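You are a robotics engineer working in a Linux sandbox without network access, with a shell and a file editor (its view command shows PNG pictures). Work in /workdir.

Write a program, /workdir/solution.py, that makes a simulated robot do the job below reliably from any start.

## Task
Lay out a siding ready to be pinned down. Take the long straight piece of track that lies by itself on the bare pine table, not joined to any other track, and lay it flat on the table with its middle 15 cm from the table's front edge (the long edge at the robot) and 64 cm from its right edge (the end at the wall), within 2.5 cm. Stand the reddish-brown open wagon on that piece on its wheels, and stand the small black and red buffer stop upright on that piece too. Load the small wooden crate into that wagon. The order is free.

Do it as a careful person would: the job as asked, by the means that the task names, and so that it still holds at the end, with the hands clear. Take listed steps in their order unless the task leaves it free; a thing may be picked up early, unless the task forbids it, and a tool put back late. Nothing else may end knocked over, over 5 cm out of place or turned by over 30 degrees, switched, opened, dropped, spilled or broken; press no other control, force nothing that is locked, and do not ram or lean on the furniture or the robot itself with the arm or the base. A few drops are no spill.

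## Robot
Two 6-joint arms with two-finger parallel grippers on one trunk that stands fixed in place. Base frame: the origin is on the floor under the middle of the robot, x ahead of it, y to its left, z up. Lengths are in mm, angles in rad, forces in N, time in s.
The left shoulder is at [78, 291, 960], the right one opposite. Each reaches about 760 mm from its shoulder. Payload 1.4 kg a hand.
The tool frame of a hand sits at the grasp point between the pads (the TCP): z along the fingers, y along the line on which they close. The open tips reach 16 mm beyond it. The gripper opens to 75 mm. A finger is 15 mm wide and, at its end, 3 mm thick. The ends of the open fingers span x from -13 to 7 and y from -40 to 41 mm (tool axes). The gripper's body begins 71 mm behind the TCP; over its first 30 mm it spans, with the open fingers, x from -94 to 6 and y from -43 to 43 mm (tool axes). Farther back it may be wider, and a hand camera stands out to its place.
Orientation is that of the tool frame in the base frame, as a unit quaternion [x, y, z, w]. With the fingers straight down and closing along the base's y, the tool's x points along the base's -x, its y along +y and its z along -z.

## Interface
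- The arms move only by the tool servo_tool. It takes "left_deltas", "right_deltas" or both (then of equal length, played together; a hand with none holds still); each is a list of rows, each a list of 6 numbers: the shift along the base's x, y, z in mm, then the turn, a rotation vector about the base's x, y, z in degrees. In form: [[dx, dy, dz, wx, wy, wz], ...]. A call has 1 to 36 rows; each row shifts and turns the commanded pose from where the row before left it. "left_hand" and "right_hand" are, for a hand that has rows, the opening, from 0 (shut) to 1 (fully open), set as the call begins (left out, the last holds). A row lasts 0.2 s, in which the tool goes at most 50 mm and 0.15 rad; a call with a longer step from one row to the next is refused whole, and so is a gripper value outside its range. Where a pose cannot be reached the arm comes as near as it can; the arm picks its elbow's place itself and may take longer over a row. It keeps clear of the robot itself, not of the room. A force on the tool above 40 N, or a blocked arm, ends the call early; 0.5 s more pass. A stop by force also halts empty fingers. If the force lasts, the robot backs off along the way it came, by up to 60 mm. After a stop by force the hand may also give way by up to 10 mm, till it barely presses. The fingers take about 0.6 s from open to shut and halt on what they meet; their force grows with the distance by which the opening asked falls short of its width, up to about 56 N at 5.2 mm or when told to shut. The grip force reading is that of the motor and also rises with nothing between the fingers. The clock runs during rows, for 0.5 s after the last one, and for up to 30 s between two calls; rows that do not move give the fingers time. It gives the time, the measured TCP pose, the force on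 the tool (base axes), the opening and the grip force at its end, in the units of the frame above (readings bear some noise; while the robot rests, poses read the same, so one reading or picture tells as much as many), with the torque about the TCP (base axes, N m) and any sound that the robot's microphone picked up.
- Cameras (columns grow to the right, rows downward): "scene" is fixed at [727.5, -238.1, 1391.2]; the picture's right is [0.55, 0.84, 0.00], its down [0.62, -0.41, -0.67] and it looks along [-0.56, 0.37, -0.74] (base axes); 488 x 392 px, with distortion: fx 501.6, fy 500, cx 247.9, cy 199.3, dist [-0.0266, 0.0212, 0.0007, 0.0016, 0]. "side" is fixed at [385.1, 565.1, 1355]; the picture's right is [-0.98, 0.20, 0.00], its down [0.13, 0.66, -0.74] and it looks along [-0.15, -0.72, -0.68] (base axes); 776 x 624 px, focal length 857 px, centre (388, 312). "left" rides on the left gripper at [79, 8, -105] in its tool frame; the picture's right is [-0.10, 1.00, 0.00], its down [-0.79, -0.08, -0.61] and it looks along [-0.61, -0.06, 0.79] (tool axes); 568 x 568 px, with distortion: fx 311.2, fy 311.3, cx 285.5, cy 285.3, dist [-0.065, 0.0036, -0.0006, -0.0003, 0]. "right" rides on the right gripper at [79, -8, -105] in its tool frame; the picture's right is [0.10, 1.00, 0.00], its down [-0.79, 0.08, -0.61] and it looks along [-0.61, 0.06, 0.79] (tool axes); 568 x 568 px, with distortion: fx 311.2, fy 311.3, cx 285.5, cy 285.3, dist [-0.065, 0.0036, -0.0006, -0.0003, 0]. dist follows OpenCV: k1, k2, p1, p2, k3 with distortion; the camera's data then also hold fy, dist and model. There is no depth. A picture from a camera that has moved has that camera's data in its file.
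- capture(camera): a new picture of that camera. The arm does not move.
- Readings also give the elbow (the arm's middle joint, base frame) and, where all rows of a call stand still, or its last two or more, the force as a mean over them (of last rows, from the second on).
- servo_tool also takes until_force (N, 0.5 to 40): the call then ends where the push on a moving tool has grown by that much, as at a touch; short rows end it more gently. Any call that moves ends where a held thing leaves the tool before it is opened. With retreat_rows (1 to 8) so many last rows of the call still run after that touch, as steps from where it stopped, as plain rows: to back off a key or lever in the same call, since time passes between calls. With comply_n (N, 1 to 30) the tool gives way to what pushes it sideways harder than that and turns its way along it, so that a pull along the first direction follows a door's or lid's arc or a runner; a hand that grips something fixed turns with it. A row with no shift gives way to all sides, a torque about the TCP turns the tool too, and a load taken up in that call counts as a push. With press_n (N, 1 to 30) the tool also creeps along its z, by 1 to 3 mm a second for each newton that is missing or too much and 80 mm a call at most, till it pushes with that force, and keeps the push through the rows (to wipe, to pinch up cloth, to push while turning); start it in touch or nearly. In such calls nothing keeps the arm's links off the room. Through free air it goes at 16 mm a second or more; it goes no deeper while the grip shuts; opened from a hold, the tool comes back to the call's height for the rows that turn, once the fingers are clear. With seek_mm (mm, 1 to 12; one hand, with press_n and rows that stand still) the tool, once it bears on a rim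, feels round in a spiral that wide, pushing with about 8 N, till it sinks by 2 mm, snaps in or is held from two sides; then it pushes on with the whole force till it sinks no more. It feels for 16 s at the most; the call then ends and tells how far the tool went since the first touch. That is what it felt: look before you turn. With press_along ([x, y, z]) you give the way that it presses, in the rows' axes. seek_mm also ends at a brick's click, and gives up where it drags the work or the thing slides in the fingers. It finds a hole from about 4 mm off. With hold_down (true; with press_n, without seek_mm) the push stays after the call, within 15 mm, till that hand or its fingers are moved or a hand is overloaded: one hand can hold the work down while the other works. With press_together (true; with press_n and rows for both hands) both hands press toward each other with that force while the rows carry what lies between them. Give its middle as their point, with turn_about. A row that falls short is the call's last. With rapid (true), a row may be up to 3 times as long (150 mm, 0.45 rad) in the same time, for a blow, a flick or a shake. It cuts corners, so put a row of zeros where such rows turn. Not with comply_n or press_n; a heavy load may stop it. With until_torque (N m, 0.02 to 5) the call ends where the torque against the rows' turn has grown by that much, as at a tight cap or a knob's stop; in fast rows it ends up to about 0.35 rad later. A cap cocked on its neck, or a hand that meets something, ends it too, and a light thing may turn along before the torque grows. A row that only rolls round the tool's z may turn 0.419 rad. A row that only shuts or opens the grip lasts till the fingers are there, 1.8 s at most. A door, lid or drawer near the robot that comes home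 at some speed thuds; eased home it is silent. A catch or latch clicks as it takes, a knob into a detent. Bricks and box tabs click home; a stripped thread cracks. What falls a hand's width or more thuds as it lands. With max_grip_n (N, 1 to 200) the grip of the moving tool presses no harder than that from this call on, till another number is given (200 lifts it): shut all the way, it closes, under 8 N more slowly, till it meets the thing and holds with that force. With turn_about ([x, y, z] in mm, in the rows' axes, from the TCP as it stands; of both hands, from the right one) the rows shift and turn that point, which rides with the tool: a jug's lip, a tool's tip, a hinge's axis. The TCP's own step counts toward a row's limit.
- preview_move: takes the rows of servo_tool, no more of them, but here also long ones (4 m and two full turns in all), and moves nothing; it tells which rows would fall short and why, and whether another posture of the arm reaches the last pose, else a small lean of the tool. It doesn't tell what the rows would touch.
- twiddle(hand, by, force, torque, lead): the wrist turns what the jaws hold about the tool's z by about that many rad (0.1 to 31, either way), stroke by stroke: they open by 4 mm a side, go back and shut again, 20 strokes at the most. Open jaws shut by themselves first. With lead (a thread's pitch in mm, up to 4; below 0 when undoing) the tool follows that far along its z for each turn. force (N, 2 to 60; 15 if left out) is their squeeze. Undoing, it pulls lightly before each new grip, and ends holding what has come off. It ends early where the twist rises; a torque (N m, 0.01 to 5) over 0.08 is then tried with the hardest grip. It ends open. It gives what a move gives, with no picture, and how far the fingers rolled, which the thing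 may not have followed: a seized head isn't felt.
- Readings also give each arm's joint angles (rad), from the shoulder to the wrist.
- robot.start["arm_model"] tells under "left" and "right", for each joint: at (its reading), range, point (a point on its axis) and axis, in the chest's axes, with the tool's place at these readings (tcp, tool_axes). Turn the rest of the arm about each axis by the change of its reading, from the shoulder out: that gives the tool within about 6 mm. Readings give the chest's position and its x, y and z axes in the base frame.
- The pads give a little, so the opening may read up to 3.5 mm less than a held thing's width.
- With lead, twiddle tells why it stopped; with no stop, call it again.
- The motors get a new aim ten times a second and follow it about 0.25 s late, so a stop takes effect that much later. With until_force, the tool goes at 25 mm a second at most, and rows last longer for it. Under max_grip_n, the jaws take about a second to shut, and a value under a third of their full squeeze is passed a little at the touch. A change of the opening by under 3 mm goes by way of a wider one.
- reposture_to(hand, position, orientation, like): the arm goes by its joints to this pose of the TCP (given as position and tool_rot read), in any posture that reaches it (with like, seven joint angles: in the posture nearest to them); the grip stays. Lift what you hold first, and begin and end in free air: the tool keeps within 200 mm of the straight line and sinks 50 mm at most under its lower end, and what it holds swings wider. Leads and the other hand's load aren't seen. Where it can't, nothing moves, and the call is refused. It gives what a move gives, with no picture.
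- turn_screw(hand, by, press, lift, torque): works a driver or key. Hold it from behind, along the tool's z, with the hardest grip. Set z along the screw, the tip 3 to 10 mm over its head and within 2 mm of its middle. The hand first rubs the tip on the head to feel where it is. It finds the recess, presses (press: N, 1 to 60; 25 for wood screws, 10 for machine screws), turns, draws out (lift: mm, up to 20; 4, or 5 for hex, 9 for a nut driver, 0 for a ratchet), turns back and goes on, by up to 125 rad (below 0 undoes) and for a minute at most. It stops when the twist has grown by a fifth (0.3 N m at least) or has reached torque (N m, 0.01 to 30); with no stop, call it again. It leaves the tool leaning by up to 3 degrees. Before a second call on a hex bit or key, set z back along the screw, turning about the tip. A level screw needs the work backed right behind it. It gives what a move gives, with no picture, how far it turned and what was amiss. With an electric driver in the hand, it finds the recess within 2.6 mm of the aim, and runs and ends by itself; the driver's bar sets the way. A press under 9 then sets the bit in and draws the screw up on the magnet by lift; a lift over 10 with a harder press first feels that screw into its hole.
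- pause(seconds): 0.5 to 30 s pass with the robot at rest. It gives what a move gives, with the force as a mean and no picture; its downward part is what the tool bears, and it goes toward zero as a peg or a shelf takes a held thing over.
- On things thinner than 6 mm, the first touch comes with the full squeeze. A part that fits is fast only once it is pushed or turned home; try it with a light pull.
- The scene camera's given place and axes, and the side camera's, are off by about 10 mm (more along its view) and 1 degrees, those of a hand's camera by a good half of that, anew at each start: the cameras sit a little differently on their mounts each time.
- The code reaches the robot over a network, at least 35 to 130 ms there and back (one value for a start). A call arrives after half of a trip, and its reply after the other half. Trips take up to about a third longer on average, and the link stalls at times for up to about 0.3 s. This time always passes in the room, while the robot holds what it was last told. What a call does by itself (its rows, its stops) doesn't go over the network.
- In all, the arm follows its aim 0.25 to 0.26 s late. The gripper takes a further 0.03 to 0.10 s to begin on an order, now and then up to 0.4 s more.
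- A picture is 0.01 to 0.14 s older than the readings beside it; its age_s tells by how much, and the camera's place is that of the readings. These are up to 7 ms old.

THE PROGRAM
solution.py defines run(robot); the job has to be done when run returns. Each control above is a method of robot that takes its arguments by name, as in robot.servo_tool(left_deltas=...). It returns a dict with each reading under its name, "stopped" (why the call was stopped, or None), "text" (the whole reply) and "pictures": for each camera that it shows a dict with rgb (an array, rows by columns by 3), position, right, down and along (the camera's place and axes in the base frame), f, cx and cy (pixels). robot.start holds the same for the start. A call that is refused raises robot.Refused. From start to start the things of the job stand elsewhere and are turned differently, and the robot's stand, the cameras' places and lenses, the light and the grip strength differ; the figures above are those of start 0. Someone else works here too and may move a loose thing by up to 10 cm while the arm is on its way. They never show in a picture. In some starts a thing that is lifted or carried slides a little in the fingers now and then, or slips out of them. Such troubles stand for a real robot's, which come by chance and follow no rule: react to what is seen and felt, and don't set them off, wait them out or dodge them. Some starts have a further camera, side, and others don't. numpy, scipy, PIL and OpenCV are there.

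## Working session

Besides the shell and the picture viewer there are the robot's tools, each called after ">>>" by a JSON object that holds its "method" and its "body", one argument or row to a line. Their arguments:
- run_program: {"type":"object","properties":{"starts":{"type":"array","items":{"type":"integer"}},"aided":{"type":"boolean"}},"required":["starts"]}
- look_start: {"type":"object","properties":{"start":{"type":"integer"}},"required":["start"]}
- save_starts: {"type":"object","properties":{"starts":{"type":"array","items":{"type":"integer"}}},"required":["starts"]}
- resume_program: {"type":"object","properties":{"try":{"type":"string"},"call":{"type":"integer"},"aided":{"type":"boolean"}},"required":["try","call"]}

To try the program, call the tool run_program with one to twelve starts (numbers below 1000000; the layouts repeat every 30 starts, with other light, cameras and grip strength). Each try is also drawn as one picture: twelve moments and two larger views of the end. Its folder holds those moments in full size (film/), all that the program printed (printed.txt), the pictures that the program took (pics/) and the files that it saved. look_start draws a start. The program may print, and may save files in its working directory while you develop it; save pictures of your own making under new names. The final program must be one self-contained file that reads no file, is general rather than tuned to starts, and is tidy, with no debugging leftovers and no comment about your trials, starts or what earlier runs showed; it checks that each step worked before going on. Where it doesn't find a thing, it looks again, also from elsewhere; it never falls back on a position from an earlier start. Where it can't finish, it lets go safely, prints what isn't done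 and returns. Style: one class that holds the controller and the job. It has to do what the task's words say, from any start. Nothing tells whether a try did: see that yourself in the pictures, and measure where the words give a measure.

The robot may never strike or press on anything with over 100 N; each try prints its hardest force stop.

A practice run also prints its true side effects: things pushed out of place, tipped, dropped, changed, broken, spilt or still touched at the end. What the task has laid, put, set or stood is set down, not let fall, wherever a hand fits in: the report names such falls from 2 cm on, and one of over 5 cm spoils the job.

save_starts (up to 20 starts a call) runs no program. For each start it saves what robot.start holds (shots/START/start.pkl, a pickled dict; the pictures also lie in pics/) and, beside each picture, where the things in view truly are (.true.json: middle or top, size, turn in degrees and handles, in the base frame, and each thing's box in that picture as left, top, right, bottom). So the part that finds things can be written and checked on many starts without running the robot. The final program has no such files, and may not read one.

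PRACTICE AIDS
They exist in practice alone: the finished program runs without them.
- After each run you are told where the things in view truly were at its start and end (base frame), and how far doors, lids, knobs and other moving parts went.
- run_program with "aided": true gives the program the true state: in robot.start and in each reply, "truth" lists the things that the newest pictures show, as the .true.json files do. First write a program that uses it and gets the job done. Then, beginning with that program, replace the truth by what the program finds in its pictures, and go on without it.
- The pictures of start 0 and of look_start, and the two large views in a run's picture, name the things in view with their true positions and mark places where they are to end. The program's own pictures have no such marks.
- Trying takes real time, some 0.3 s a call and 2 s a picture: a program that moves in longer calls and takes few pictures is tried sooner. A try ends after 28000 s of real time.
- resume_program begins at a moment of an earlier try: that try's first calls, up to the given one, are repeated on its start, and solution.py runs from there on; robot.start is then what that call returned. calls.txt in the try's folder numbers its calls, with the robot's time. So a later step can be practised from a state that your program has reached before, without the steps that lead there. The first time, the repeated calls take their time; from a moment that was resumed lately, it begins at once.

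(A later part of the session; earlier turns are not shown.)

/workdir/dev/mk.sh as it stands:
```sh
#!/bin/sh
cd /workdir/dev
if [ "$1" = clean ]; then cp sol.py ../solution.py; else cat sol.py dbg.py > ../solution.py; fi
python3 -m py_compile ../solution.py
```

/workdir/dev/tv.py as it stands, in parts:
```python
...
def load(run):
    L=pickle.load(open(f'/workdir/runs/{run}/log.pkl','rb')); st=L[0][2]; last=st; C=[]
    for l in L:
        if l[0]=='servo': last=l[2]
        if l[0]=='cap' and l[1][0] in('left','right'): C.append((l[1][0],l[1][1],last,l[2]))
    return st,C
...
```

```bash
cd /workdir; sed -n 800,1160p dev/sol.py; dev/mk.sh
```

```text
            parts = 1 + int(max(np.linalg.norm(row[:3]) / 49, np.linalg.norm(row[3:]) / 8.4))
            rows += [row / parts] * parts
        self.servo(arm, np.array(rows + [np.zeros(6)]))

    def miss(self, arm, goal):
        """By how many mm the hand misses a goal, a degree counting as much as 0.7 mm."""
        error = difference(goal, self.hand(arm))
        return np.linalg.norm(error * [1, 1, 0.5, 0.7, 0.4, 0.7])

    def settle(self, arm, goal, tolerance, pace=8.0):
        for _ in range(4):
            self.move(arm, goal, pace=pace)
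            if self.miss(arm, goal) < tolerance:
                break

    def raised(self, arm, height):
        """The hand as it is, but at least that high."""
        hand = self.hand(arm)
        return shift(z=max(0, height - hand[2, 3])) @ hand

    def park(self, arm):
        if not arm.parked:
            rest = np.linalg.inv(self.table_frame()) @ hand_frame(*PARKING[arm.name])
            self.move(arm, self.raised(arm, HOVER + 20), rest)
            arm.parked = True

    def travel(self, arm, goal):
        """Take an empty hand to a place above the things, with the other arm out of the way."""
        self.park(self.right if arm is self.left else self.left)
        arm.parked = False
        if np.linalg.norm((goal - self.hand(arm))[:2, 3]) > 100:
            self.move(arm, self.raised(arm, HOVER + 10), shift(z=25 * (goal[2, 3] < 100)) @ goal, goal)
        else:
            self.move(arm, self.raised(arm, HOVER), goal)

    # ------------------------------------------------------------ planning

    def effort(self, arm, hands, rise=45.0):
        """How awkward it is for an arm to reach these frames and to rise from them; inf if it can't."""
        cost, joints = 0, arm.home * [1, 1, 1, 1, 1, 0]
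        for height, rounds in ((0, 22), (rise, 6)):
            joints, miss = inverse(arm, self.table_frame() @ shift(z=height) @ hands, joints, rounds)
            spare = np.minimum(joints - arm.limits[:, 0], arm.limits[:, 1] - joints).min(1)
            awkward = ramp(joints[:, 2], 55, 25) ** 2 * 4 + ramp(spare, 25, 8) ** 2 * 3
            cost = np.maximum(cost, np.where((miss < 1) & (spare > 7) & (joints[:, 2] > 25), awkward, np.inf))
        return cost

    def room(self, points, *ignored):
        """For each set of points, how near it comes to the board or to a thing that isn't ignored."""
        board = Record(name="board", size=(600, 300, BOARD_HEIGHT),
                       pose=np.r_[self.board.pose[:2] + [-600, 300], 0, 0, 0, 0])
        others = [thing for thing in self.things if thing.known and not thing.held and thing not in ignored]
        return np.min([distance(points, other, True) for other in others + [board]], axis=(0, -1))

    def opening(self, hands, thing, over_track):
        """For each hand the best gap to open to around a thing, and the cost of the tightness."""
        ignored = [thing, self.track] if over_track else [thing]
        margins = np.array([10, 7, 5, 3.5, 2.5])
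        gaps = thing.grips[0][3] + 2 * margins
        play = np.array([np.minimum(margin, self.room(carry(hands, finger_points(gap)), *ignored) + 1)
                         for margin, gap in zip(margins, gaps)])
        best = play.max(0)
        return gaps[play.argmax(0)], np.where(best < 2, np.inf, 12 * ramp(best, 7, 2) ** 2)

    def plan(self, thing, places):
        """The easiest arm, hold and place to move a thing by, or None."""
        if not places:
            return None
        targets = np.array([self.target(place) for place in places])
        bearer = places[0].on
        free = self.room(carry(targets, footprint(thing)), thing, bearer, bearer and self.track)
        place_cost = [place.cost for place in places] + np.where(free < 5, np.inf, 6 * ramp(free, 30, 5) ** 2)
        best = None
        for arm in self.arms:
            if thing.held:
                holds, gaps = np.linalg.inv(frame(thing.pose))[None], [FULL_GAP]
                hold_cost = np.array([0 if arm.load is thing else np.inf])
            else:
                options = [(hand_frame(x, 0, z + 6 * abs(np.sin(np.radians(lean))), heading, lean),
                            cost + abs(lean) / (3 if thing is self.track else 8))
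                           for x, z, heading, _, cost in thing.grips for lean in (0, 8, 16, 24, 32, -10)]
                holds = np.array([hold for hold, _ in options])
                picks = frame(thing.pose) @ holds
                gaps, tight = self.opening(picks, thing, thing.pose[2] > 1)
                detour = np.abs(difference(picks, self.hand(arm))[:, 5]) / 90
                hold_cost = [cost for _, cost in options] + tight + self.effort(arm, picks)
                hold_cost += 1.5 if arm.parked else np.minimum(detour, 1.5)
            pairs = [(i, j) for i in np.argsort(hold_cost)[:14] for j in np.argsort(place_cost)[:90]
                     if np.isfinite(hold_cost[i] + place_cost[j])]
            if not pairs:
                continue
            i, j = np.array(pairs).T
            drops = targets[j] @ holds[i]
            cost = hold_cost[i] + place_cost[j] + self.effort(arm, drops)
            cost += self.opening(drops, thing, bearer is not None)[1]
            k = cost.argmin()
            if np.isfinite(cost[k]) and (best is None or cost[k] < best.cost):
                best = Record(cost=cost[k], arm=arm, hold=holds[i[k]], gap=gaps[i[k]], place=places[j[k]])
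        return best

    @staticmethod
    def target(place):
        return frame(place.pose) if place.on is None else frame(place.on.pose) @ frame(place.pose)

    def places_for(self, thing):
        """Where a thing is to end: poses on what bears it, each with a cost."""
        def place(on, x, y, z, yaw, cost):
            return Record(on=on, pose=np.array([x, y, z, 0, 0, yaw], float), cost=cost)

        if thing is self.track:
            return [place(None, *self.goal, 0, yaw, 0) for yaw in (0, 180)]
        if thing is self.crate:
            return [place(self.wagon, 0, 0, BED_HEIGHT, yaw, 0) for yaw in range(0, 360, 90)]
        if thing is self.stop:
            return [place(self.track, x, 0, RAIL_HEIGHT, yaw, (140 - abs(x)) / 25 + 3 * ((x > 0) == (yaw > 0)))
                    for x in (-140, -115, -90, -60, 60, 90, 115, 140) for yaw in (0, 180)]
        xs = np.arange(-75, 76, 25)
        loading = np.array([frame(self.track.pose) @ hand_frame(x, 0, 30, heading)
                            for heading in (90, -90) for x in xs])
        later = np.min([self.effort(arm, loading).reshape(2, -1) for arm in self.arms], axis=(0, 1))
        return [place(self.track, x, 0, RAIL_HEIGHT, yaw, abs(x) / 60 + min(cost, 6))
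                for x, cost in zip(xs, later) for yaw in (0, 180)]

    def from_path(self, points):
        """How far each set of points is from the ground that the track has yet to cross."""
        start = self.track.pose * ON_TABLE
        way = np.r_[self.goal - start[:2], 0, 0, 0, wrap(-start[5], 180)] * (not self.track_laid())
        steps = [Record(name="track", size=(*self.track.size[:2], 100), pose=start + share * way)
                 for share in np.linspace(0, 1, 9)]
        return np.min([distance(points, step) for step in steps], axis=(0, -1))

    def places_aside(self, thing):
        """Places on the bare table where a thing can wait, clear of the track's way."""
        rows = (50, 85, (GOAL_FROM_FRONT + 15 + self.board.pose[1]) / 2)
        poses = np.array([[x, y, 0, 0, 0, yaw] for x in self.goal[0] + np.arange(-270, 121, 30)
                          for y in rows for yaw in range(0, 360, 45)])
        clear = self.from_path(carry(np.array([frame(pose) for pose in poses]), footprint(thing)))
        now = self.where(thing)
        return [Record(on=None, pose=pose, cost=np.linalg.norm(pose[:2] - now[:2]) / 70 + ramp(gap, 30, 14) * 3
                       + 4 * (pose[5] % min(thing.period, 180) != 0) + abs(wrap(pose[5] - now[5])) / 180)
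                for pose, gap in zip(poses, clear) if gap > 14]

    def where(self, thing):
        """The pose of a thing on the table, also while it is held."""
        holder = [arm for arm in self.arms if arm.load is thing]
        return pose_of(self.hand(holder[0]) @ frame(thing.pose)) if holder else thing.pose

    def choose(self, thing, aside):
        """A plan to the thing's own place, or else, or if so told, to one where it can wait."""
        bearer = {self.wagon: self.track, self.stop: self.track, self.crate: self.wagon}.get(thing)
        plan = None
        if not aside and (bearer is None or bearer.known):
            plan = self.plan(thing, self.places_for(thing))
        if plan is None and thing is not self.track:
            plan = self.plan(thing, self.places_aside(thing))
        return plan

    # ------------------------------------------------------------ picking and placing

    def approach(self, thing, aside):
        """Bring an open hand over a thing and plan anew by what it sees there, till the plan stands."""
        for attempt in range(5):
            plan = self.choose(thing, aside)
            if plan is None:
                raise Trouble(f"there is no way to take the {thing.name}")
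            hover = frame(thing.pose) @ plan.hold
            hover[2, 3] = HOVER
            if attempt and self.miss(plan.arm, hover) < 20:
                return plan
            self.travel(plan.arm, hover)
            if thing not in self.look(plan.arm).seen:
                thing.known = False
                raise Trouble(f"the {thing.name} is not where it was")
        raise Trouble(f"the hand does not come to rest over the {thing.name}")

    def grasp(self, thing, plan):
        arm = plan.arm
        self.open_to(arm, plan.gap)
        above = thing.size[2] + 7 - plan.hold[2, 3]
        for height, tolerance in ((above, 2.0), (3 * (thing is self.track), 2.0)):
            for _ in range(4):
                goal = shift(z=height) @ frame(thing.pose) @ plan.hold
                self.settle(arm, goal, 1.2)
                seen = thing in self.look(arm).seen
                miss = self.miss(arm, shift(z=height) @ frame(thing.pose) @ plan.hold)
                if miss > 20 or not seen:
                    raise Trouble(f"the {thing.name} has moved")
                if miss < tolerance:
                    break
        if thing is self.track:
            self.move(arm, shift(z=-3) @ frame(thing.pose) @ plan.hold, pace=3)
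        inside = pose_of(np.linalg.inv(self.hand(arm)) @ frame(thing.pose))
        self.open_to(arm, 0, max_grip_n=thing.force)
        self.servo(arm, np.zeros((2, 6)))
        if abs(arm.gap - thing.grips[0][3] + 1) > 3.5:
            self.open_to(arm, max(plan.gap, arm.gap + 6))
            raise Trouble(f"the fingers did not close on the {thing.name}")
        inside[[1, 3, 5]] = 0, 0, 90 * np.round(inside[5] / 90)
        thing.pose[:], thing.grasped = inside, inside
        thing.held, thing.placed, arm.load = True, False, thing

    def let_go(self, arm):
        thing = arm.load
        thing.pose[:] = self.where(thing) * [1, 1, 1, 0, 0, 1]
        thing.held, arm.load = False, None
        return thing

    def holding_at(self, arm, target, height):
        """The hand frame that holds the load that high over a target."""
        return shift(z=height) @ target @ np.linalg.inv(frame(arm.load.pose))

    def bring(self, arm, target):
        """Carry the load over a target, as low as what lies on the way allows."""
        thing = arm.load
        points = np.r_[carry(frame(thing.pose), footprint(thing)), finger_points(arm.gap)]
        now = frame(self.where(thing) * ON_TABLE)
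        for height in (18, 30, 42, 48):
            start, end = self.holding_at(arm, now, height), self.holding_at(arm, target, height - target[2, 3])
            joints = self.route(arm, arm.joints + arm.offset + arm.slack, start, 100)[-1]
            hands = np.linalg.inv(self.table_frame()) @ forward(arm, self.route(arm, joints, end, 8))[0]
            if height > target[2, 3] + 10 and self.room(carry(hands, points)).min() > 8.5:
                break
        self.settle(arm, start, 3)
        self.look(arm)
        self.move(arm, self.holding_at(arm, target, height - target[2, 3]), pace=16)
        self.look(arm)

    def set_down(self, arm, place, aside):
        thing = arm.load
        for _ in range(4):
            target = self.target(place)
            self.bring(arm, target)
            bearer_there = place.on is None or place.on.known
            free = self.room(carry(self.target(place), footprint(thing)), place.on)
            if bearer_there and free > 3 and np.abs(self.target(place) - target)[:2, 3].max() < 15:
                break
            plan = self.choose(thing, aside)
            if plan is None:
                raise Trouble(f"the place for the {thing.name} is no longer free")
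            place = plan.place
        fine = place.on is not None and thing is not self.stop
        rim = self.wagon.size[2] - BED_HEIGHT if place.on is self.wagon else 0
        for height in (rim + 6, 3) if fine else (6,):
            for _ in range(5):
                self.settle(arm, self.holding_at(arm, self.target(place), height), 0.7 if fine else 1.5, 5)
                self.look(arm)
                if self.miss(arm, self.holding_at(arm, self.target(place), height)) < (1.2 if fine else 3):
                    break
        self.move(arm, self.holding_at(arm, self.target(place), -2.5), pace=2.5)
        self.release(arm, place.on)
        thing.pose[2] = self.target(place)[2, 3]

    def release(self, arm, bearer=None):
        gap = self.opening(self.hand(arm)[None], arm.load, bearer is not None)[0][0]
        self.let_go(arm)
        self.open_to(arm, gap)
        self.move(arm, self.raised(arm, HOVER + 5), pace=8)

    def transfer(self, thing, aside=False):
        """Move a thing to its place or aside, and see how it stands there."""
        plan = self.approach(thing, aside)
        self.grasp(thing, plan)
        self.set_down(plan.arm, plan.place, aside)
        self.open_to(plan.arm, FULL_GAP)
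        if thing not in self.look(plan.arm).seen:
            thing.known = False
        thing.placed = thing.known and self.stands(thing, strict=True)

    def recover(self):
        """After trouble: set down what is held, and take the open hands up."""
        for arm in self.arms:
            try:
                if arm.load:
                    under = self.where(arm.load) * ON_TABLE
                    self.move(arm, self.holding_at(arm, frame(under), -2), pace=4)
            except (Trouble, self.robot.Refused) as trouble:
                print(trouble)
            try:
                if arm.load:
                    self.release(arm)
                if not arm.parked:
                    self.move(arm, self.raised(arm, HOVER + 5), pace=10)
                    self.open_to(arm, FULL_GAP)
            except (Trouble, self.robot.Refused) as trouble:
                print(trouble)

    # ------------------------------------------------------------ the job

    def stands(self, thing, strict=False):
        """Whether a thing is where the job wants it. Strict is for a look from close by."""
        if thing is self.track:
            return (np.linalg.norm(thing.pose[:2] - self.goal) < (9 if strict else 18)
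                    and abs(wrap(thing.pose[5], 180)) < 8)
        x, y, z, _, _, yaw = relative(thing, self.wagon if thing is self.crate else self.track)
        if thing is self.crate:
            return abs(x) < 26 and abs(y) < 7 and z > BED_HEIGHT - 8
        if thing is self.stop:
            return abs(x) < 155 and abs(y) < (4 if strict else 6)
        return abs(x) < 135 and abs(y) + 19 * abs(np.sin(np.radians(yaw))) < (2 if strict else 4.5)

    def track_laid(self):
        return self.track.placed and self.stands(self.track)

    def undone(self):
        return [thing for thing in self.things if not (thing.known and thing.placed and self.stands(thing))]

    def in_the_way(self):
        return [thing for thing in self.things[1:] if not self.loaded(thing, thing.pose)
                and self.from_path(carry(frame(thing.pose), footprint(thing))) < 10]

    def step(self):
        """Do the next move of the job. Tells whether the job is seen to be done."""
        missing = [thing for thing in self.things if not thing.known]
        if missing:
            self.look_over(missing)
        if not self.undone() or (not self.track_laid() and not self.in_the_way()):
            self.look_over(self.things)
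        if not self.undone():
            return True
        thing = self.undone()[0]
        movable = self.in_the_way() if thing is self.track else []
        if not movable and self.choose(thing, False) is None:
            movable = [other for other in self.things[1:] if other is not thing and not other.placed]
            movable = sorted(movable, key=lambda other: distance(other.pose[None, :3], thing)[0])[:1]
        if movable:
            plans = [self.choose(other, True) for other in movable]
            self.transfer(movable[int(np.argmin([plan.cost if plan else np.inf for plan in plans]))], True)
        else:
            self.transfer(thing)
        return False

    def run(self):
        done, troubles = False, 0
        for _ in range(24):
            try:
                if self.goal is None:
                    self.survey()
                done = self.step()
            except (Trouble, self.robot.Refused) as trouble:
                print(trouble)
                troubles += 1
                self.recover()
            if done or troubles > 10:
                break
        for arm in self.arms:
            try:
                self.park(arm)
            except (Trouble, self.robot.Refused) as trouble:
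                print(trouble)
        if done:
            print("The siding is laid out.")
        else:
            print("Not done:", ", ".join(f"the {thing.name} is not in its place" for thing in self.undone())
                  or "the last check")


def run(robot):
    Siding(robot).run()
```

>>> {"method": "run_program", "body": {
  "starts": [0],
  "aided": true
}}

```text
start 0: the program ran to its end; ended at 316 s after 139 calls; force stops 17, the hardest at 76 N; side effects: none; picture: runs/006_start0/film.png
truly, at the start (base frame, mm): long straight track middle [339.0, 28.0, 752.0], turned -45.0 degrees; open wagon middle [420.0, 113.0, 766.0], turned 142.0 degrees; buffer stop middle [363.0, 188.0, 759.0], turned -77.0 degrees; model crate middle [463.0, -34.0, 758.0], turned 149.0 degrees; brown wagon bed top [420.0, 113.0, 767.0], turned 142.0 degrees; curved track middle [450.0, 341.0, 762.0], turned -22.0 degrees; long straight track middle [185.0, 539.0, 762.0], turned -45.0 degrees
truly, at the end (base frame, mm): long straight track middle [339.0, 28.0, 752.0], turned -45.0 degrees; open wagon middle [420.0, 113.0, 766.0], turned 142.0 degrees; buffer stop middle [363.0, 188.0, 759.0], turned -77.0 degrees; model crate middle [463.0, -34.0, 758.0], turned 149.0 degrees; brown wagon bed top [420.0, 113.0, 767.0], turned 142.0 degrees; speed knob middle [747.0, -147.0, 804.0], turned to 0.0 degrees (shut 0.0, open 270.0); train controller middle [764.0, -155.0, 773.0], turned -45.0 degrees; track tester middle [718.0, 32.0, 758.0], turned -31.0 degrees; direction switch middle [789.0, -187.0, 812.0], turned to -22.0 degrees (shut -22.0, open 22.0); long straight track middle [185.0, 539.0, 762.0], turned -45.0 degrees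; model locomotive middle [111.0, 613.0, 791.0], turned -45.0 degrees; curved track middle [450.0, 341.0, 762.0], turned -22.0 degrees; thin-nosed pliers middle [238.0, 730.0, 765.0], turned 17.0 degrees; track lead middle [835.0, 102.0, 756.0]; pliers handle middle [236.0, 748.0, 765.0], turned to 11.0 degrees (shut 11.0, open 0.0); train controller cord middle [959.0, -194.0, 775.0]
truly, parts that move: speed knob turns from 0 (shut) to 270 (open) degrees: 0 at the start, 0 to 0 on the way, 0 at the end; direction switch turns from -22 (shut) to 22 (open) degrees: -22 at the start, -22 to -22 on the way, -22 at the end; pliers handle turns from 11 (shut) to 0 (open) degrees: 11 at the start, 11 to 11 on the way, 11 at the end
from after the stop); the commanded pose is now the measured one
the right arm was stopped: stopped in row 23 (right hand): the force on the tool passed its limit at 76 N (the readings are from after the stop); the commanded pose is now the measured one
the right arm was stopped: stopped in row 3 (right hand): the force on the tool passed its limit at 40 N (the readings are from after the stop); the commanded pose is now the measured one
the right arm was stopped: stopped in row 2 (right hand): the force on the tool passed its limit at 40 N (the readings are from after the stop); the commanded pose is now the measured one
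the right arm was stopped: stopped in row 23 (right hand): the force on the tool passed its limit at 44 N (the readings are from after the stop); the commanded pose is now the measured one
the right arm was stopped: stopped in row 24 (right hand): the force on the tool passed its limit at 40 N (the readings are from after the stop); the commanded pose is now the measured one
the right arm was stopped: stopped in row 2 (right hand): the force on the tool passed its limit at 40 N (the readings are from after the stop); the commanded pose is now the measured one
the right arm was stopped: stopped in row 5 (right hand): the force on the tool passed its limit at 40 N (the readings are from after the stop); the commanded pose is now the measured one
the right arm was stopped: stopped in row 3 (right hand): the force on the tool passed its limit at 40 N (the readings are from after the stop); the commanded pose is now the measured one
the right arm was stopped: stopped in row 4 (right hand): the force on the tool passed its limit at 40 N (the readings are from after the stop); the commanded pose is now the measured one
the right arm was stopped: stopped in row 4 (right hand): the force on the tool passed its limit at 40 N (the readings are from after the stop); the commanded pose is now the measured one
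the right arm was stopped: stopped in row 1 (right hand): the force on the tool passed its limit at 40 N (the readings are from after the stop); the commanded pose is now the measured one
the right arm was stopped: stopped in row 5 (right hand): the force on the tool passed its limit at 40 N (the readings are from after the stop); the commanded pose is now the measured one
Not done: the track is not in its place, the wagon is not in its place, the buffer stop is not in its place, the crate is not in its place
calls 139 pics 41 clock 316.0 cpu 28
```

```bash
cd /workdir/runs/006_start0; cut -c1-220 log.txt | head -60; head -c 1500 printed.txt
```

```text
 29    64s chart False table -47.7 194.9 seam/board/end/right 159.6 268.6 383.8 716.0 ['tr', 'wa', 'bu', 'cr'] off 0.4 0.2 -0.5 2.2 0.7 1.4 | 0.0 0.0 0.0 0.0 0.0 0.0
 39    84s chart False table -46.8 176.1 seam/board/end/right 165.1 275.3 399.9 716.0 ['tr', 'wa', 'bu', 'cr'] off 1.3 -0.3 -1.1 3.8 0.5 3.4 | 0.0 0.0 0.0 0.0 0.0 0.0
 68   155s chart False table -47.9 193.9 seam/board/end/right 159.2 268.6 382.6 716.0 ['tr', 'wa', 'bu', 'cr'] off 0.5 0.0 -0.4 2.2 0.7 1.4 | 0.0 0.0 0.0 0.0 0.0 0.0
 78   176s chart False table -46.2 181.0 seam/board/end/right 164.3 274.4 402.9 716.0 ['tr', 'wa', 'bu', 'cr'] off 0.6 -0.5 -0.7 3.5 0.7 3.3 | 0.0 -0.0 -0.0 -0.0 -0.0 0.0
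107   246s chart False table -47.6 194.5 seam/board/end/right 159.0 268.3 388.1 716.0 ['tr', 'wa', 'bu', 'cr'] off 0.5 0.2 -0.7 2.3 0.8 1.7 | 0.0 0.0 0.0 0.0 0.0 0.0
117   265s chart False table -46.1 178.3 seam/board/end/right 165.8 276.4 403.1 720.0 ['tr', 'wa', 'bu', 'cr'] off 0.4 -0.6 -0.9 3.9 0.6 3.3 | -0.1 0.5 0.8 0.5 0.1 -0.1
the right arm was stopped: stopped in row 2 (right hand): the force on the tool passed its limit at 40 N (the readings are from after the stop); the commanded pose is now the measured one
the right arm was stopped: stopped in row 2 (right hand): the force on the tool passed its limit at 40 N (the readings are from after the stop); the commanded pose is now the measured one
the right arm was stopped: stopped in row 23 (right hand): the force on the tool passed its limit at 41 N (the readings are from after the stop); the commanded pose is now the measured one
the right arm was stopped: stopped in row 1 (right hand): the force on the tool passed its limit at 40 N (the readings are from after the stop); the commanded pose is now the measured one
the right arm was stopped: stopped in row 2 (right hand): the force on the tool passed its limit at 40 N (the readings are from after the stop); the commanded pose is now the measured one
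the right arm was stopped: stopped in row 23 (right hand): the force on the tool passed its limit at 76 N (the readings are from after the stop); the commanded pose is now the measured one
the right arm was stopped: stopped in row 3 (right hand): the force on the tool passed its limit at 40 N (the readings are from after the stop); the commanded pose is now the measured one
the right arm was stopped: stopped in row 2 (right hand): the force on the tool passed its limit at 40 N (the readings are from after the stop); the commanded pose is now the measure
```

View /workdir/runs/006_start0/film.png

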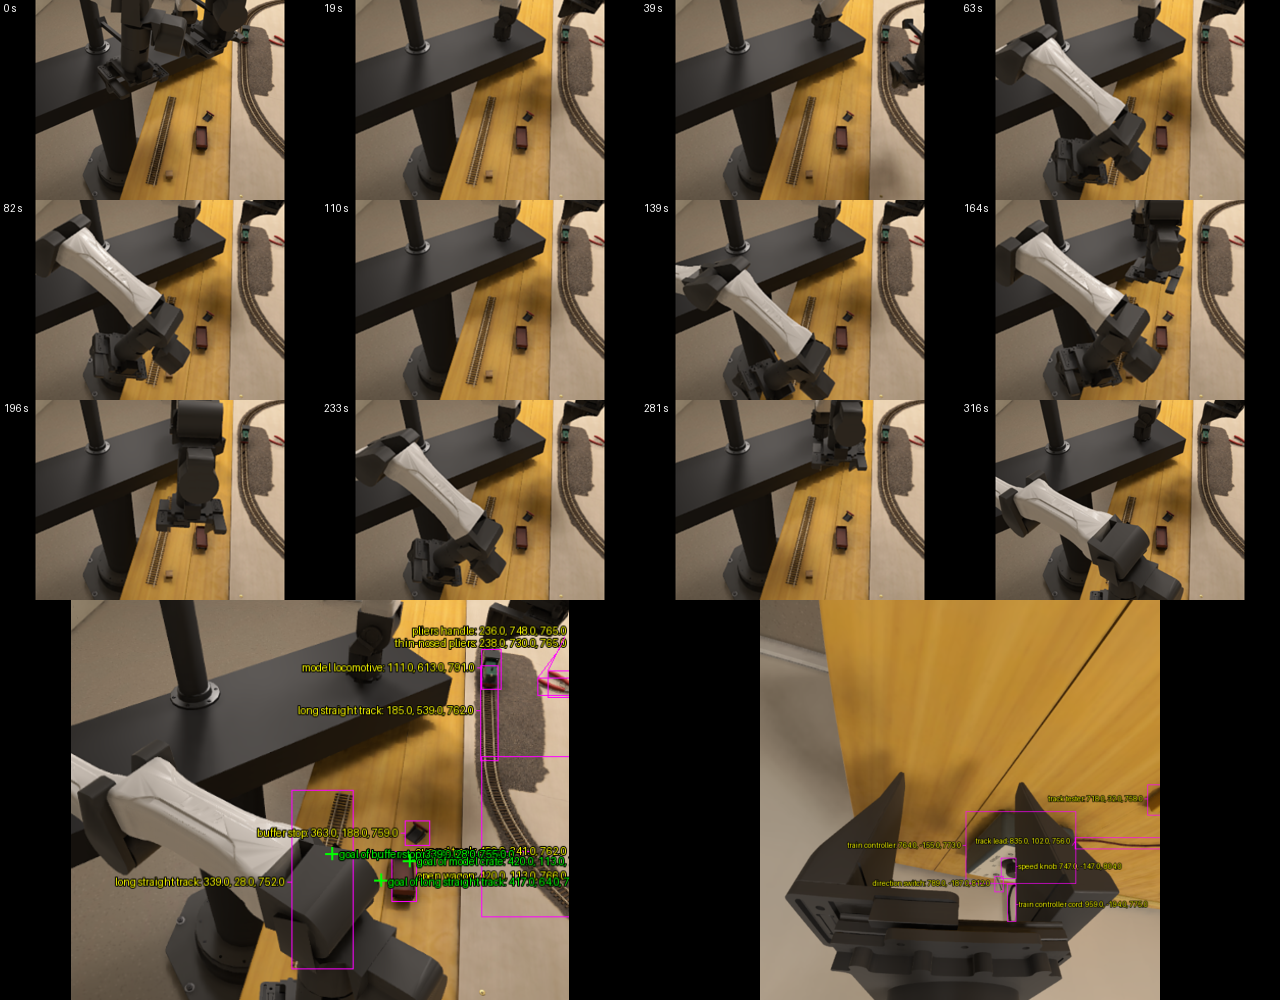

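```bash
cd /workdir/runs/006_start0; cat > /workdir/dev/lc.py <<'E'
import pickle,sys,numpy as np
np.set_printoptions(precision=1,suppress=True,linewidth=220)
st,calls=pickle.load(open(sys.argv[1]+'/calls.pkl','rb'))
a,b=int(sys.argv[2]),int(sys.argv[3])
for i,(n,kw,rep) in enumerate(calls):
    if not a<=i+1<=b: continue
    if n=='capture': print(i+1,'capture',kw['camera']); continue
    s='left' if 'left_deltas' in kw else 'right'
    r=np.array(kw[s+'_deltas'])
    print(i+1,s[0],len(r),'sum',r.sum(0),'->',np.array(rep[s+'_position']),'q',np.degrees(rep[s+'_joint angles']).round(0),'F',np.array(rep[s+'_wrist_force']),'gap',rep[s+'_finger_gap'],{k:v for k,v in kw.items() if 'deltas' not in k} or '',(rep['stopped'] or '')[:70])
E
python3 /workdir/dev/lc.py . 1 30
```

```text
1 r 23 sum [ -41.6 -392.    27.4    0.3    0.6  -19.5] -> [ 229.9 -429.1  999.9] q [-34.  -3.   0. 103.  80.  90. -14.] F [-2.   2.8 -1.8] gap 74.9  
2 l 13 sum [ 34.8 -39.6 -45.9  -2.2  -3.9 -49.2] -> [326.4 128.3 950.7] q [ 34.  15.   0.  94.  67.  89. -15.] F [ 0.5 -0.1  1.2] gap 74.9  
3 capture left
4 l 23 sum [ 119.5 -135.9   -9.    -5.3   -5.4    0.2] -> [470.2 -28.2 943.4] q [ 39.  62.   0.  19.  79.  88. -10.] F [-4.2  4.3 -1.9] gap 74.9  
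5 capture left
6 l 23 sum [-239.3  459.4   60.3    2.4   18.3   69.2] -> [206.1 448.3 997.5] q [-40.   2.   0. 101.  85.  91. -20.] F [-0.7 -2.  -1.9] gap 74.9  
7 r 25 sum [322.9 288.  -83.3 -11.3 -18.6 -28. ] -> [ 618.8 -121.3  946. ] q [ 19.  62.   0.  22.  69. 107.  67.] F [-14.  -6.  -7.] gap 74.9  
8 capture right
9 r 15 sum [-144.3   82.   -85.6   -4.5   30.6   46.9] -> [ 624.8 -120.1  908.7] q [ 19.  63.   0.  28.  63. 107.  67.] F [-12.4  -4.6  -7.3] gap 74.9  stopped in row 2 (right hand): the force on the tool passed its limit 
10 r 2 sum [ 0. -0. -0. -0.  0.  0.] -> [ 595.6 -130.3  857.8] q [ 18.  65.   0.  33.  66. 107.  67.] F [-18.6  -4.9  -7.2] gap 74.9  stopped in row 2 (right hand): the force on the tool passed its limit 
11 r 23 sum [-366.6 -299.1  146.1    6.4   23.8   28.6] -> [ 245.4 -426.7 1031.1] q [-35.  -2.   0.  94.  85.  86. -14.] F [ 3.6 -0.8  2.4] gap 74.9  
12 l 13 sum [ 111.8 -100.5  -49.9    0.7  -12.4  -47.9] -> [316.8 349.8 949.6] q [ -7.   2.   0. 109.  65.  87. -35.] F [-2.   0.2 -0.8] gap 74.9  
13 capture left
14 l 13 sum [151.1 -80.3   2.4  -2.2  -4.7   0.2] -> [468.6 269.7 953.3] q [  5.  31.   0.  70.  69.  86. -22.] F [-5.1  1.5 -1.3] gap 74.9  
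15 capture left
16 l 13 sum [-242.2  161.1   50.6    0.7    9.7   47.6] -> [ 229.2  429.3 1001.1] q [-34.  -4.   0. 104.  80.  90. -15.] F [2.5 1.  1.9] gap 74.9  
17 r 30 sum [ 112.7  369.3 -415.4  -32.9   15.8    4.4] -> [ 328.  -156.7  756.2] q [ 29.  63.   0.  74.  78. 105.  59.] F [-3.3 -2.5  2.2] gap 71.3  stopped in row 23 (right hand): the force on the tool passed its limit
18 r 8 sum [ 1.6  0.9 70.   0.3 -0.5  0. ] -> [ 346.1 -146.1  799.4] q [ 29.  55.   0.  75.  80. 104.  59.] F [-0.8 -2.4 -3.9] gap 71.5  
19 r 2 sum [0. 0. 0. 0. 0. 0.] -> [ 346.1 -145.7  799.8] q [ 29.  55.   0.  75.  80. 104.  59.] F [-1.3 -1.3 -3.7] gap 74.9 {'right_hand': 1.0} 
20 r 22 sum [-119.  -284.7  200.4   27.1  -17.4    2.8] -> [ 349.7 -143.6  809.5] q [ 29.  53.   0.  74.  80. 104.  59.] F [-0.7 -1.2 -4.9] gap 74.9  
21 l 13 sum [114.7 -61.3 -52.1  -1.1  -5.3 -48.9] -> [339.2 368.1 949.1] q [-10.   8.   0. 103.  66.  87. -39.] F [-3.4 -0.9 -1.6] gap 74.9  
22 capture left
23 l 14 sum [143.9 -82.8   0.5  -2.1  -3.9   0.2] -> [487.1 287.5 951.6] q [  3.  36.   0.  62.  72.  86. -26.] F [-10.7   0.4  -2. ] gap 74.9  
24 capture left
25 l 13 sum [-260.7  143.4   52.5    0.8    9.6   49. ] -> [ 230.2  428.7 1001. ] q [-34.  -3.   0. 103.  80.  90. -14.] F [2.2 0.9 1.9] gap 74.9  
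26 r 18 sum [  -4.4   79.  -209.    -6.1   -2.     5.7] -> [ 350.3 -143.5  814.1] q [ 29.  52.   0.  75.  80. 104.  59.] F [-2.  -1.3 -3.7] gap 74.9  
27 capture right
28 r 18 sum [ -80.3  112.4 -210.1   14.    23.4   33.8] -> [ 350.1 -143.1  817.7] q [ 29.  52.   0.  75.  80. 104.  59.] F [ 2.3  0.1 -3.6] gap 74.9  
29 capture right
30 r 21 sum [-120.1 -286.8  187.7   26.2  -16.2    3.3] -> [ 349.7 -143.   821.6] q [ 29.  51.   0.  75.  80. 104.  59.] F [ 2.8  0.9 -4.1] gap 74.9  
```

```bash
cd /workdir/runs/006_start0; ls; sed -n 1,32p calls.txt | cut -c1-420; cat /workdir/dev/e2.py | head -60
```

```text
calls.pkl
calls.txt
film
film.png
log.txt
ov_022.jpg
ov_024.jpg
ov_027.jpg
ov_029.jpg
ov_032.jpg
ov_034.jpg
ov_037.jpg
ov_039.jpg
ov_061.jpg
ov_063.jpg
ov_066.jpg
ov_068.jpg
ov_071.jpg
ov_073.jpg
ov_076.jpg
ov_078.jpg
ov_100.jpg
ov_102.jpg
ov_105.jpg
ov_107.jpg
ov_110.jpg
ov_112.jpg
ov_115.jpg
ov_117.jpg
pics
printed.txt
solution.py
1 5.4 s servo_tool
2 8.6 s servo_tool
3 8.8 s capture
4 14.0 s servo_tool
5 14.2 s capture
6 19.5 s servo_tool
7 25.1 s servo_tool
8 25.3 s capture
9 26.2 s servo_tool
10 27.3 s servo_tool
11 32.7 s servo_tool
12 35.9 s servo_tool
13 36.0 s capture
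14 39.3 s servo_tool
15 39.5 s capture
16 42.7 s servo_tool
17 48.1 s servo_tool
18 50.3 s servo_tool
19 51.4 s servo_tool
20 52.3 s servo_tool
21 55.6 s servo_tool
22 55.7 s capture
23 59.2 s servo_tool
24 59.3 s capture
25 62.6 s servo_tool
26 63.5 s servo_tool
27 63.6 s capture
28 64.5 s servo_tool
29 64.7 s capture
30 68.2 s servo_tool
31 72.8 s servo_tool
32 73.0 s capture
class Exp2(Exp):
    def __init__(s, robot):
        super().__init__(robot)
        s.K = {h: Kin(robot.start, h) for h in ('left', 'right')}
        s.q = {h: s.K[h].q0.copy() for h in s.K}
    def jmove(s, h, p, R, **kw):
        q, e = s.K[h].ik(p, R, it=60)
        if e[0] > 0.5 or q[0, 2] < 0.25: print('unreachable', h, p); return False
        q0 = s.K[h].ik(*s.cmd[h], s.q[h])[0][0]
        P, RR, _ = s.K[h].fk(q0 + np.linspace(0, 1, 30)[:, None] * (q[0] - q0))
        n = int(max(2, np.linalg.norm(np.diff(P, axis=0), axis=1).sum() / 30, np.abs(q[0] - q0).max() / 0.08))
        P, RR, _ = s.K[h].fk(q0 + np.linspace(0, 1, n + 1)[:, None] * (q[0] - q0))
        P[0], RR[0] = s.cmd[h]
        rows = np.c_[np.diff(P, axis=0), Rot.from_matrix(RR[1:] @ RR[:-1].transpose(0, 2, 1)).as_rotvec(degrees=True)]
        rows = list(rows) + [np.zeros(6)] * 2
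        for i in range(0, len(rows), 36): s.servo(h, rows[i:i + 36], **kw)
        s.q[h] = q[0]
        if np.linalg.norm(s.pose(h)[0] - s.cmd[h][0]) > 15: print(s.last['text'][-400:]); s.cmd[h] = s.pose(h)
        return True
    def look(s, h, p, R, tag):
        if s.jmove(h, p, R): s.cap(h, tag); return True
    def reach(s, h, p, yaw):
        for pitch in (0, 8, 16, 24, 30):
            q, e = s.K[h].ik(p, down_rot(yaw, pitch), it=60)
            if e[0] < 0.5 and q[0, 2] > 0.45 and abs(q[0, 5]) < 1.95: return down_rot(yaw, pitch)

def run(robot):
    e = Exp2(robot)
    T = {}
    for t in robot.start['truth']:
        if 'foot_top_z' in t and t['foot_top_z'][0] < 757: T[t['name']] = t
    rng = np.random.default_rng(int(robot.start['left_position'][0] * 10))
    park = {'left': ([230, 430, 1000], down_rot(20)), 'right': ([230, -430, 1000], down_rot(-20))}
    try:
        e.jmove('left', *park['left'])
        e.look('right', [380, -260, 990], down_rot(-20), 'corner')
        e.look('right', [420, -200, 980], down_rot(-35, 10), 'corner')
        e.look('right', [400, -280, 960], down_rot(30), 'corner')
        for h in ('right', 'left'):
            if h == 'right': e.look('right', [380, -60, 970], down_rot(45), 'over')
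            else: e.look('left', [400, 60, 950], down_rot(-40, 5), 'over')
            for n in ('long straight track', 'open wagon', 'buffer stop', 'model crate'):
                t = T[n]
                for k in rng.permutation(4):
                    if n[0] == 'l' and k % 2: continue
                    p = np.r_[t['centre'][:2], rng.uniform(815, 835) if n[0] == 'o' else rng.uniform(808, 830)]
                    R = e.reach(h, p, t['yaw'] + 90 * k)
                    if R is not None and e.reach(h, p + [0, 0, 50], t['yaw'] + 90 * k) is not None:
                        e.jmove(h, p + [0, 0, 50], e.reach(h, p + [0, 0, 50], t['yaw'] + 90 * k))
                        e.look(h, p, R, n)
                        e.move(h, e.cmd[h][0] + [-10, 0, 40])
                        break
            e.jmove(h, [330, 100 if h == 'left' else -100, 950], down_rot(-35 if h == 'left' else 35))
            e.jmove(h, *park[h])
        e.cap('scene')
    finally:
        e.save()
```

```bash
cd /workdir/runs/006_start0; python3 - <<'E'
import pickle,sys,numpy as np
np.set_printoptions(precision=1,suppress=True,linewidth=220)
st,calls=pickle.load(open('calls.pkl','rb'))
for i,p0 in ((3,calls[1][2]['left_position']),(6,calls[0][2]['right_position'])):
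    n,kw,rep=calls[i]
    r=np.array([v for k,v in kw.items() if 'deltas' in k][0])
    print(np.c_[np.cumsum(r[:,:3],0)+p0,np.cumsum(r[:,3:],0)])
    print({k:v for k,v in rep.items()})
E
```

```text
[[326.4 128.3 950.7  -0.   -0.    0. ]
 [330.8 123.9 952.9  -0.4  -0.6   0.4]
 [333.4 120.9 952.6  -0.6  -0.7   0.4]
 [336.6 117.2 952.3  -0.7  -0.8   0.4]
 [340.5 112.6 952.   -0.8  -1.    0.4]
 [345.  107.1 951.6  -0.9  -1.    0.4]
 [351.2  99.9 951.   -1.1  -1.2   0.4]
 [358.8  91.2 950.2  -1.4  -1.6   0.4]
 [367.4  81.4 949.4  -1.8  -2.    0.4]
 [376.7  70.9 948.5  -2.2  -2.4   0.4]
 [386.4  59.9 947.6  -2.6  -2.8   0.4]
 [396.1  48.9 946.7  -3.   -3.3   0.3]
 [405.4  38.4 945.8  -3.4  -3.7   0.3]
 [414.   28.7 944.9  -3.8  -4.1   0.3]
 [421.6  20.  944.2  -4.2  -4.4   0.3]
 [428.2  12.6 943.6  -4.5  -4.7   0.3]
 [433.5   6.5 943.   -4.7  -4.9   0.3]
 [437.8   1.6 942.6  -4.9  -5.1   0.3]
 [441.1  -2.1 942.3  -5.1  -5.2   0.3]
 [443.7  -5.1 942.   -5.2  -5.3   0.3]
 [445.9  -7.6 941.7  -5.3  -5.4   0.2]
 [445.9  -7.6 941.7  -5.3  -5.4   0.2]
 [445.9  -7.6 941.7  -5.3  -5.4   0.2]]
{'stopped': None, 'clock': 14.0, 'left_position': [470.2, -28.2, 943.4], 'left_tool_rot': [0.41, 0.895, -0.058, 0.164], 'left_wrist_force': [-4.2, 4.3, -1.9], 'left_mean force': [-4.35, 4.63, -2.81], 'left_moment': [-0.59, -0.78, -0.04], 'left_finger_gap': 74.9, 'left_gripper_force': 0.1, 'left_joint angles': [0.679, 1.075, 0.0, 0.333, 1.384, 1.541, -0.173], 'left_elbow': [256.0, 140.9, 1086.0], 'right_position': [230.1, -429.4, 1000.2], 'right_tool_rot': [0.173, 0.985, 0.001, -0.001], 'right_wrist_force': [-1.5, 1.5, -1.3], 'right_mean force': [-1.64, 2.14, -1.56], 'right_moment': [-0.07, -0.03, -0.02], 'right_finger_gap': 74.9, 'right_gripper_force': 0.1, 'right_joint angles': [-0.6, -0.058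, 0.0, 1.801, 1.4, 1.569, -0.253], 'right_elbow': [64.1, -302.9, 1223.9], "left joints allow a turn about the tool's z of": [1.92, -2.269], 'chest position': [0.0, 0.1, 960.3], 'chest axes': [[1.0, 0.0, 0.0], [0.0, 1.0, 0.0], [0.0, 0.0, 1.0]], 'truth': [{'name': 'long straight track', 'centre': [339.0, 28.0, 752.0], 'size': [345.0, 30.0, 5.0], 'yaw': -45.0, 'tilt': 0, 'foot_top_z': [750.0, 755.0]}, {'name': 'open wagon', 'centre': [420.0, 113.0, 766.0], 'size': [82.0, 33.0, 24.0], 'yaw': 142.0, 'tilt': 0, 'foot_top_z': [754.0, 778.0]}, {'name': 'buffer stop', 'centre': [363.0, 188.0, 759.0], 'size': [28.0, 30.0, 17.0], 'yaw': -77.0, 'tilt': 0, 'foot_top_z': [750.0, 767.0]}, {'name': 'model crate', 'centre': [463.0, -34.0, 758.0], 'size': [18.0, 18.0, 16.0], 'yaw': 149.0, 'tilt': 0, 'foot_top_z': [750.0, 766.0]}, {'name': 'brown wagon bed', 'top': [420.0, 113.0, 767.0], 'size': [64.0, 26.0], 'yaw': 142.0}, {'name': 'track tester', 'centre': [718.0, 32.0, 758.0], 'size': [30.0, 40.0, 16.0], 'yaw': -31.0, 'tilt': 0, 'foot_top_z': [750.0, 766.0]}, {'name': 'train controller', 'centre': [764.0, -155.0, 773.0], 'size': [136.0, 106.0, 47.0], 'yaw': -45.0, 'tilt': 0, 'foot_top_z': [750.0, 797.0]}, {'name': 'curved track', 'centre': [450.0, 341.0, 762.0], 'size': [350.0, 63.0, 5.0], 'yaw': -22.0, 'tilt': 0, 'foot_top_z': [760.0, 765.0]}, {'name': 'track lead', 'centre': [835.0, 102.0, 756.0], 'corners': [[794.0, 293.0, 775.0], [794.0, 293.0, 775.0], [769.0, -86.0, 762.0], [769.0, -86.0, 762.0]], 'top_z': 777.0}], 'pictures': {}}
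[[ 229.9 -429.1  999.9   -0.    -0.     0. ]
 [ 236.6 -425.2  997.7   -1.     0.    -0.7]
 [ 243.2 -419.5  996.2   -1.4   -0.    -1.3]
 [ 251.5 -412.7  994.7   -1.9   -0.2   -1.9]
 [ 261.4 -403.9  992.3   -2.5   -0.2   -2.8]
 [ 273.7 -392.9  989.2   -3.2   -0.4   -3.8]
 [ 288.6 -379.6  985.5   -4.1   -0.7   -5.1]
 [ 306.1 -363.9  981.1   -5.1   -1.1   -6.6]
 [ 326.  -346.   976.1   -6.2   -1.8   -8.3]
 [ 347.8 -326.5  970.6   -7.3   -2.7  -10.2]
 [ 370.9 -305.6  964.7   -8.4   -3.8  -12.3]
 [ 394.7 -284.2  958.6   -9.4   -5.2  -14.3]
 [ 418.5 -262.8  952.5  -10.3   -6.8  -16.4]
 [ 439.3 -242.5  946.6  -11.    -8.   -18.4]
 [ 460.8 -223.2  941.   -11.5   -9.8  -20.2]
 [ 480.3 -205.8  935.9  -11.7  -11.5  -21.9]
 [ 497.4 -190.5  931.4  -11.9  -13.1  -23.3]
 [ 512.  -177.5  927.5  -11.8  -14.5  -24.6]
 [ 523.9 -166.8  924.4  -11.8  -15.6  -25.6]
 [ 533.5 -158.3  921.8  -11.7  -16.6  -26.4]
 [ 541.1 -151.5  919.8  -11.5  -17.4  -27. ]
 [ 547.3 -145.9  918.1  -11.4  -18.   -27.5]
 [ 552.8 -141.1  916.6  -11.3  -18.6  -28. ]
 [ 552.8 -141.1  916.6  -11.3  -18.6  -28. ]
 [ 552.8 -141.1  916.6  -11.3  -18.6  -28. ]]
{'stopped': None, 'clock': 25.1, 'left_position': [206.2, 448.5, 997.7], 'left_tool_rot': [-0.173, 0.983, -0.024, -0.062], 'left_wrist_force': [-2.2, -2.3, -2.1], 'left_mean force': [-1.35, -2.56, -1.62], 'left_moment': [0.0, -0.08, 0.03], 'left_finger_gap': 74.9, 'left_gripper_force': 0.1, 'left_joint angles': [-0.703, 0.028, 0.0, 1.758, 1.487, 1.592, -0.354], 'left_elbow': [81.0, 317.8, 1224.1], 'right_position': [618.8, -121.3, 946.0], 'right_tool_rot': [0.423, 0.864, 0.055, 0.267], 'right_wrist_force': [-14.0, -6.0, -7.0], 'right_mean force': [-10.66, -5.28, -5.99], 'right_moment': [0.69, -1.95, 0.04], 'right_finger_gap': 74.9, 'right_gripper_force': 0.0, 'right_joint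 angles': [0.325, 1.077, 0.0, 0.384, 1.203, 1.859, 1.164], 'right_elbow': [299.1, -219.9, 1085.2], "right joints allow a turn about the tool's z of": [0.873, 0.0], 'chest position': [0.0, 0.1, 960.3], 'chest axes': [[1.0, 0.0, 0.0], [0.0, 1.0, 0.0], [0.0, 0.0, 1.0]], 'truth': [{'name': 'long straight track', 'centre': [339.0, 28.0, 752.0], 'size': [345.0, 30.0, 5.0], 'yaw': -45.0, 'tilt': 0, 'foot_top_z': [750.0, 755.0]}, {'name': 'open wagon', 'centre': [420.0, 113.0, 766.0], 'size': [82.0, 33.0, 24.0], 'yaw': 142.0, 'tilt': 0, 'foot_top_z': [754.0, 778.0]}, {'name': 'buffer stop', 'centre': [363.0, 188.0, 759.0], 'size': [28.0, 30.0, 17.0], 'yaw': -77.0, 'tilt': 0, 'foot_top_z': [750.0, 767.0]}, {'name': 'model crate', 'centre': [463.0, -34.0, 758.0], 'size': [18.0, 18.0, 16.0], 'yaw': 149.0, 'tilt': 0, 'foot_top_z': [750.0, 766.0]}, {'name': 'brown wagon bed', 'top': [420.0, 113.0, 767.0], 'size': [64.0, 26.0], 'yaw': 142.0}, {'name': 'speed knob', 'centre': [747.0, -147.0, 804.0], 'handles': [[747.0, -147.0, 810.0]], 'moves': 'turns', 'axis': [0.0, 0.0, -1.0], 'pivot': [747.0, -147.0, 798.0], 'now': 0.0, 'shut_open': [0.0, 270.0]}, {'name': 'train controller', 'centre': [764.0, -155.0, 773.0], 'size': [136.0, 106.0, 47.0], 'yaw': -45.0, 'tilt': 0, 'foot_top_z': [750.0, 797.0]}, {'name': 'direction switch', 'centre': [789.0, -187.0, 812.0], 'handles': [[790.0, -186.0, 816.0]], 'moves': 'turns', 'axis': [0.71, -0.71, 0.0], 'pivot': [785.0, -191.0, 799.0], 'now': -22.0, 'shut_open': [-22.0, 22.0]}, {'name': 'track tester', 'centre': [718.0, 32.0, 758.0], 'size': [30.0, 40.0, 16.0], 'yaw': -31.0, 'tilt': 0, 'foot_top_z': [750.0, 766.0]}, {'name': 'long straight track', 'centre': [185.0, 539.0, 762.0], 'size': [345.0, 30.0, 5.0], 'yaw': -45.0, 'tilt': 0, 'foot_top_z': [760.0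, 765.0]}, {'name': 'model locomotive', 'centre': [111.0, 613.0, 791.0], 'size': [100.0, 33.0, 43.0], 'yaw': -45.0, 'tilt': 0, 'foot_top_z': [769.0, 812.0]}, {'name': 'curved track', 'centre': [450.0, 341.0, 762.0], 'size': [350.0, 63.0, 5.0], 'yaw': -22.0, 'tilt': 0, 'foot_top_z': [760.0, 765.0]}, {'name': 'thin-nosed pliers', 'centre': [238.0, 730.0, 765.0], 'size': [130.0, 29.0, 10.0], 'yaw': 17.0, 'tilt': 3, 'foot_top_z': [757.0, 773.0]}, {'name': 'track lead', 'centre': [835.0, 102.0, 756.0], 'corners': [[794.0, 293.0, 775.0], [794.0, 293.0, 775.0], [769.0, -86.0, 762.0], [769.0, -86.0, 762.0]], 'top_z': 777.0}, {'name': 'pliers handle', 'centre': [236.0, 748.0, 765.0], 'moves': 'turns', 'axis': [-0.05, -0.01, -1.0], 'pivot': [254.0, 743.0, 764.0], 'now': 11.0, 'shut_open': [11.0, 0.0]}], 'pictures': {}}
```

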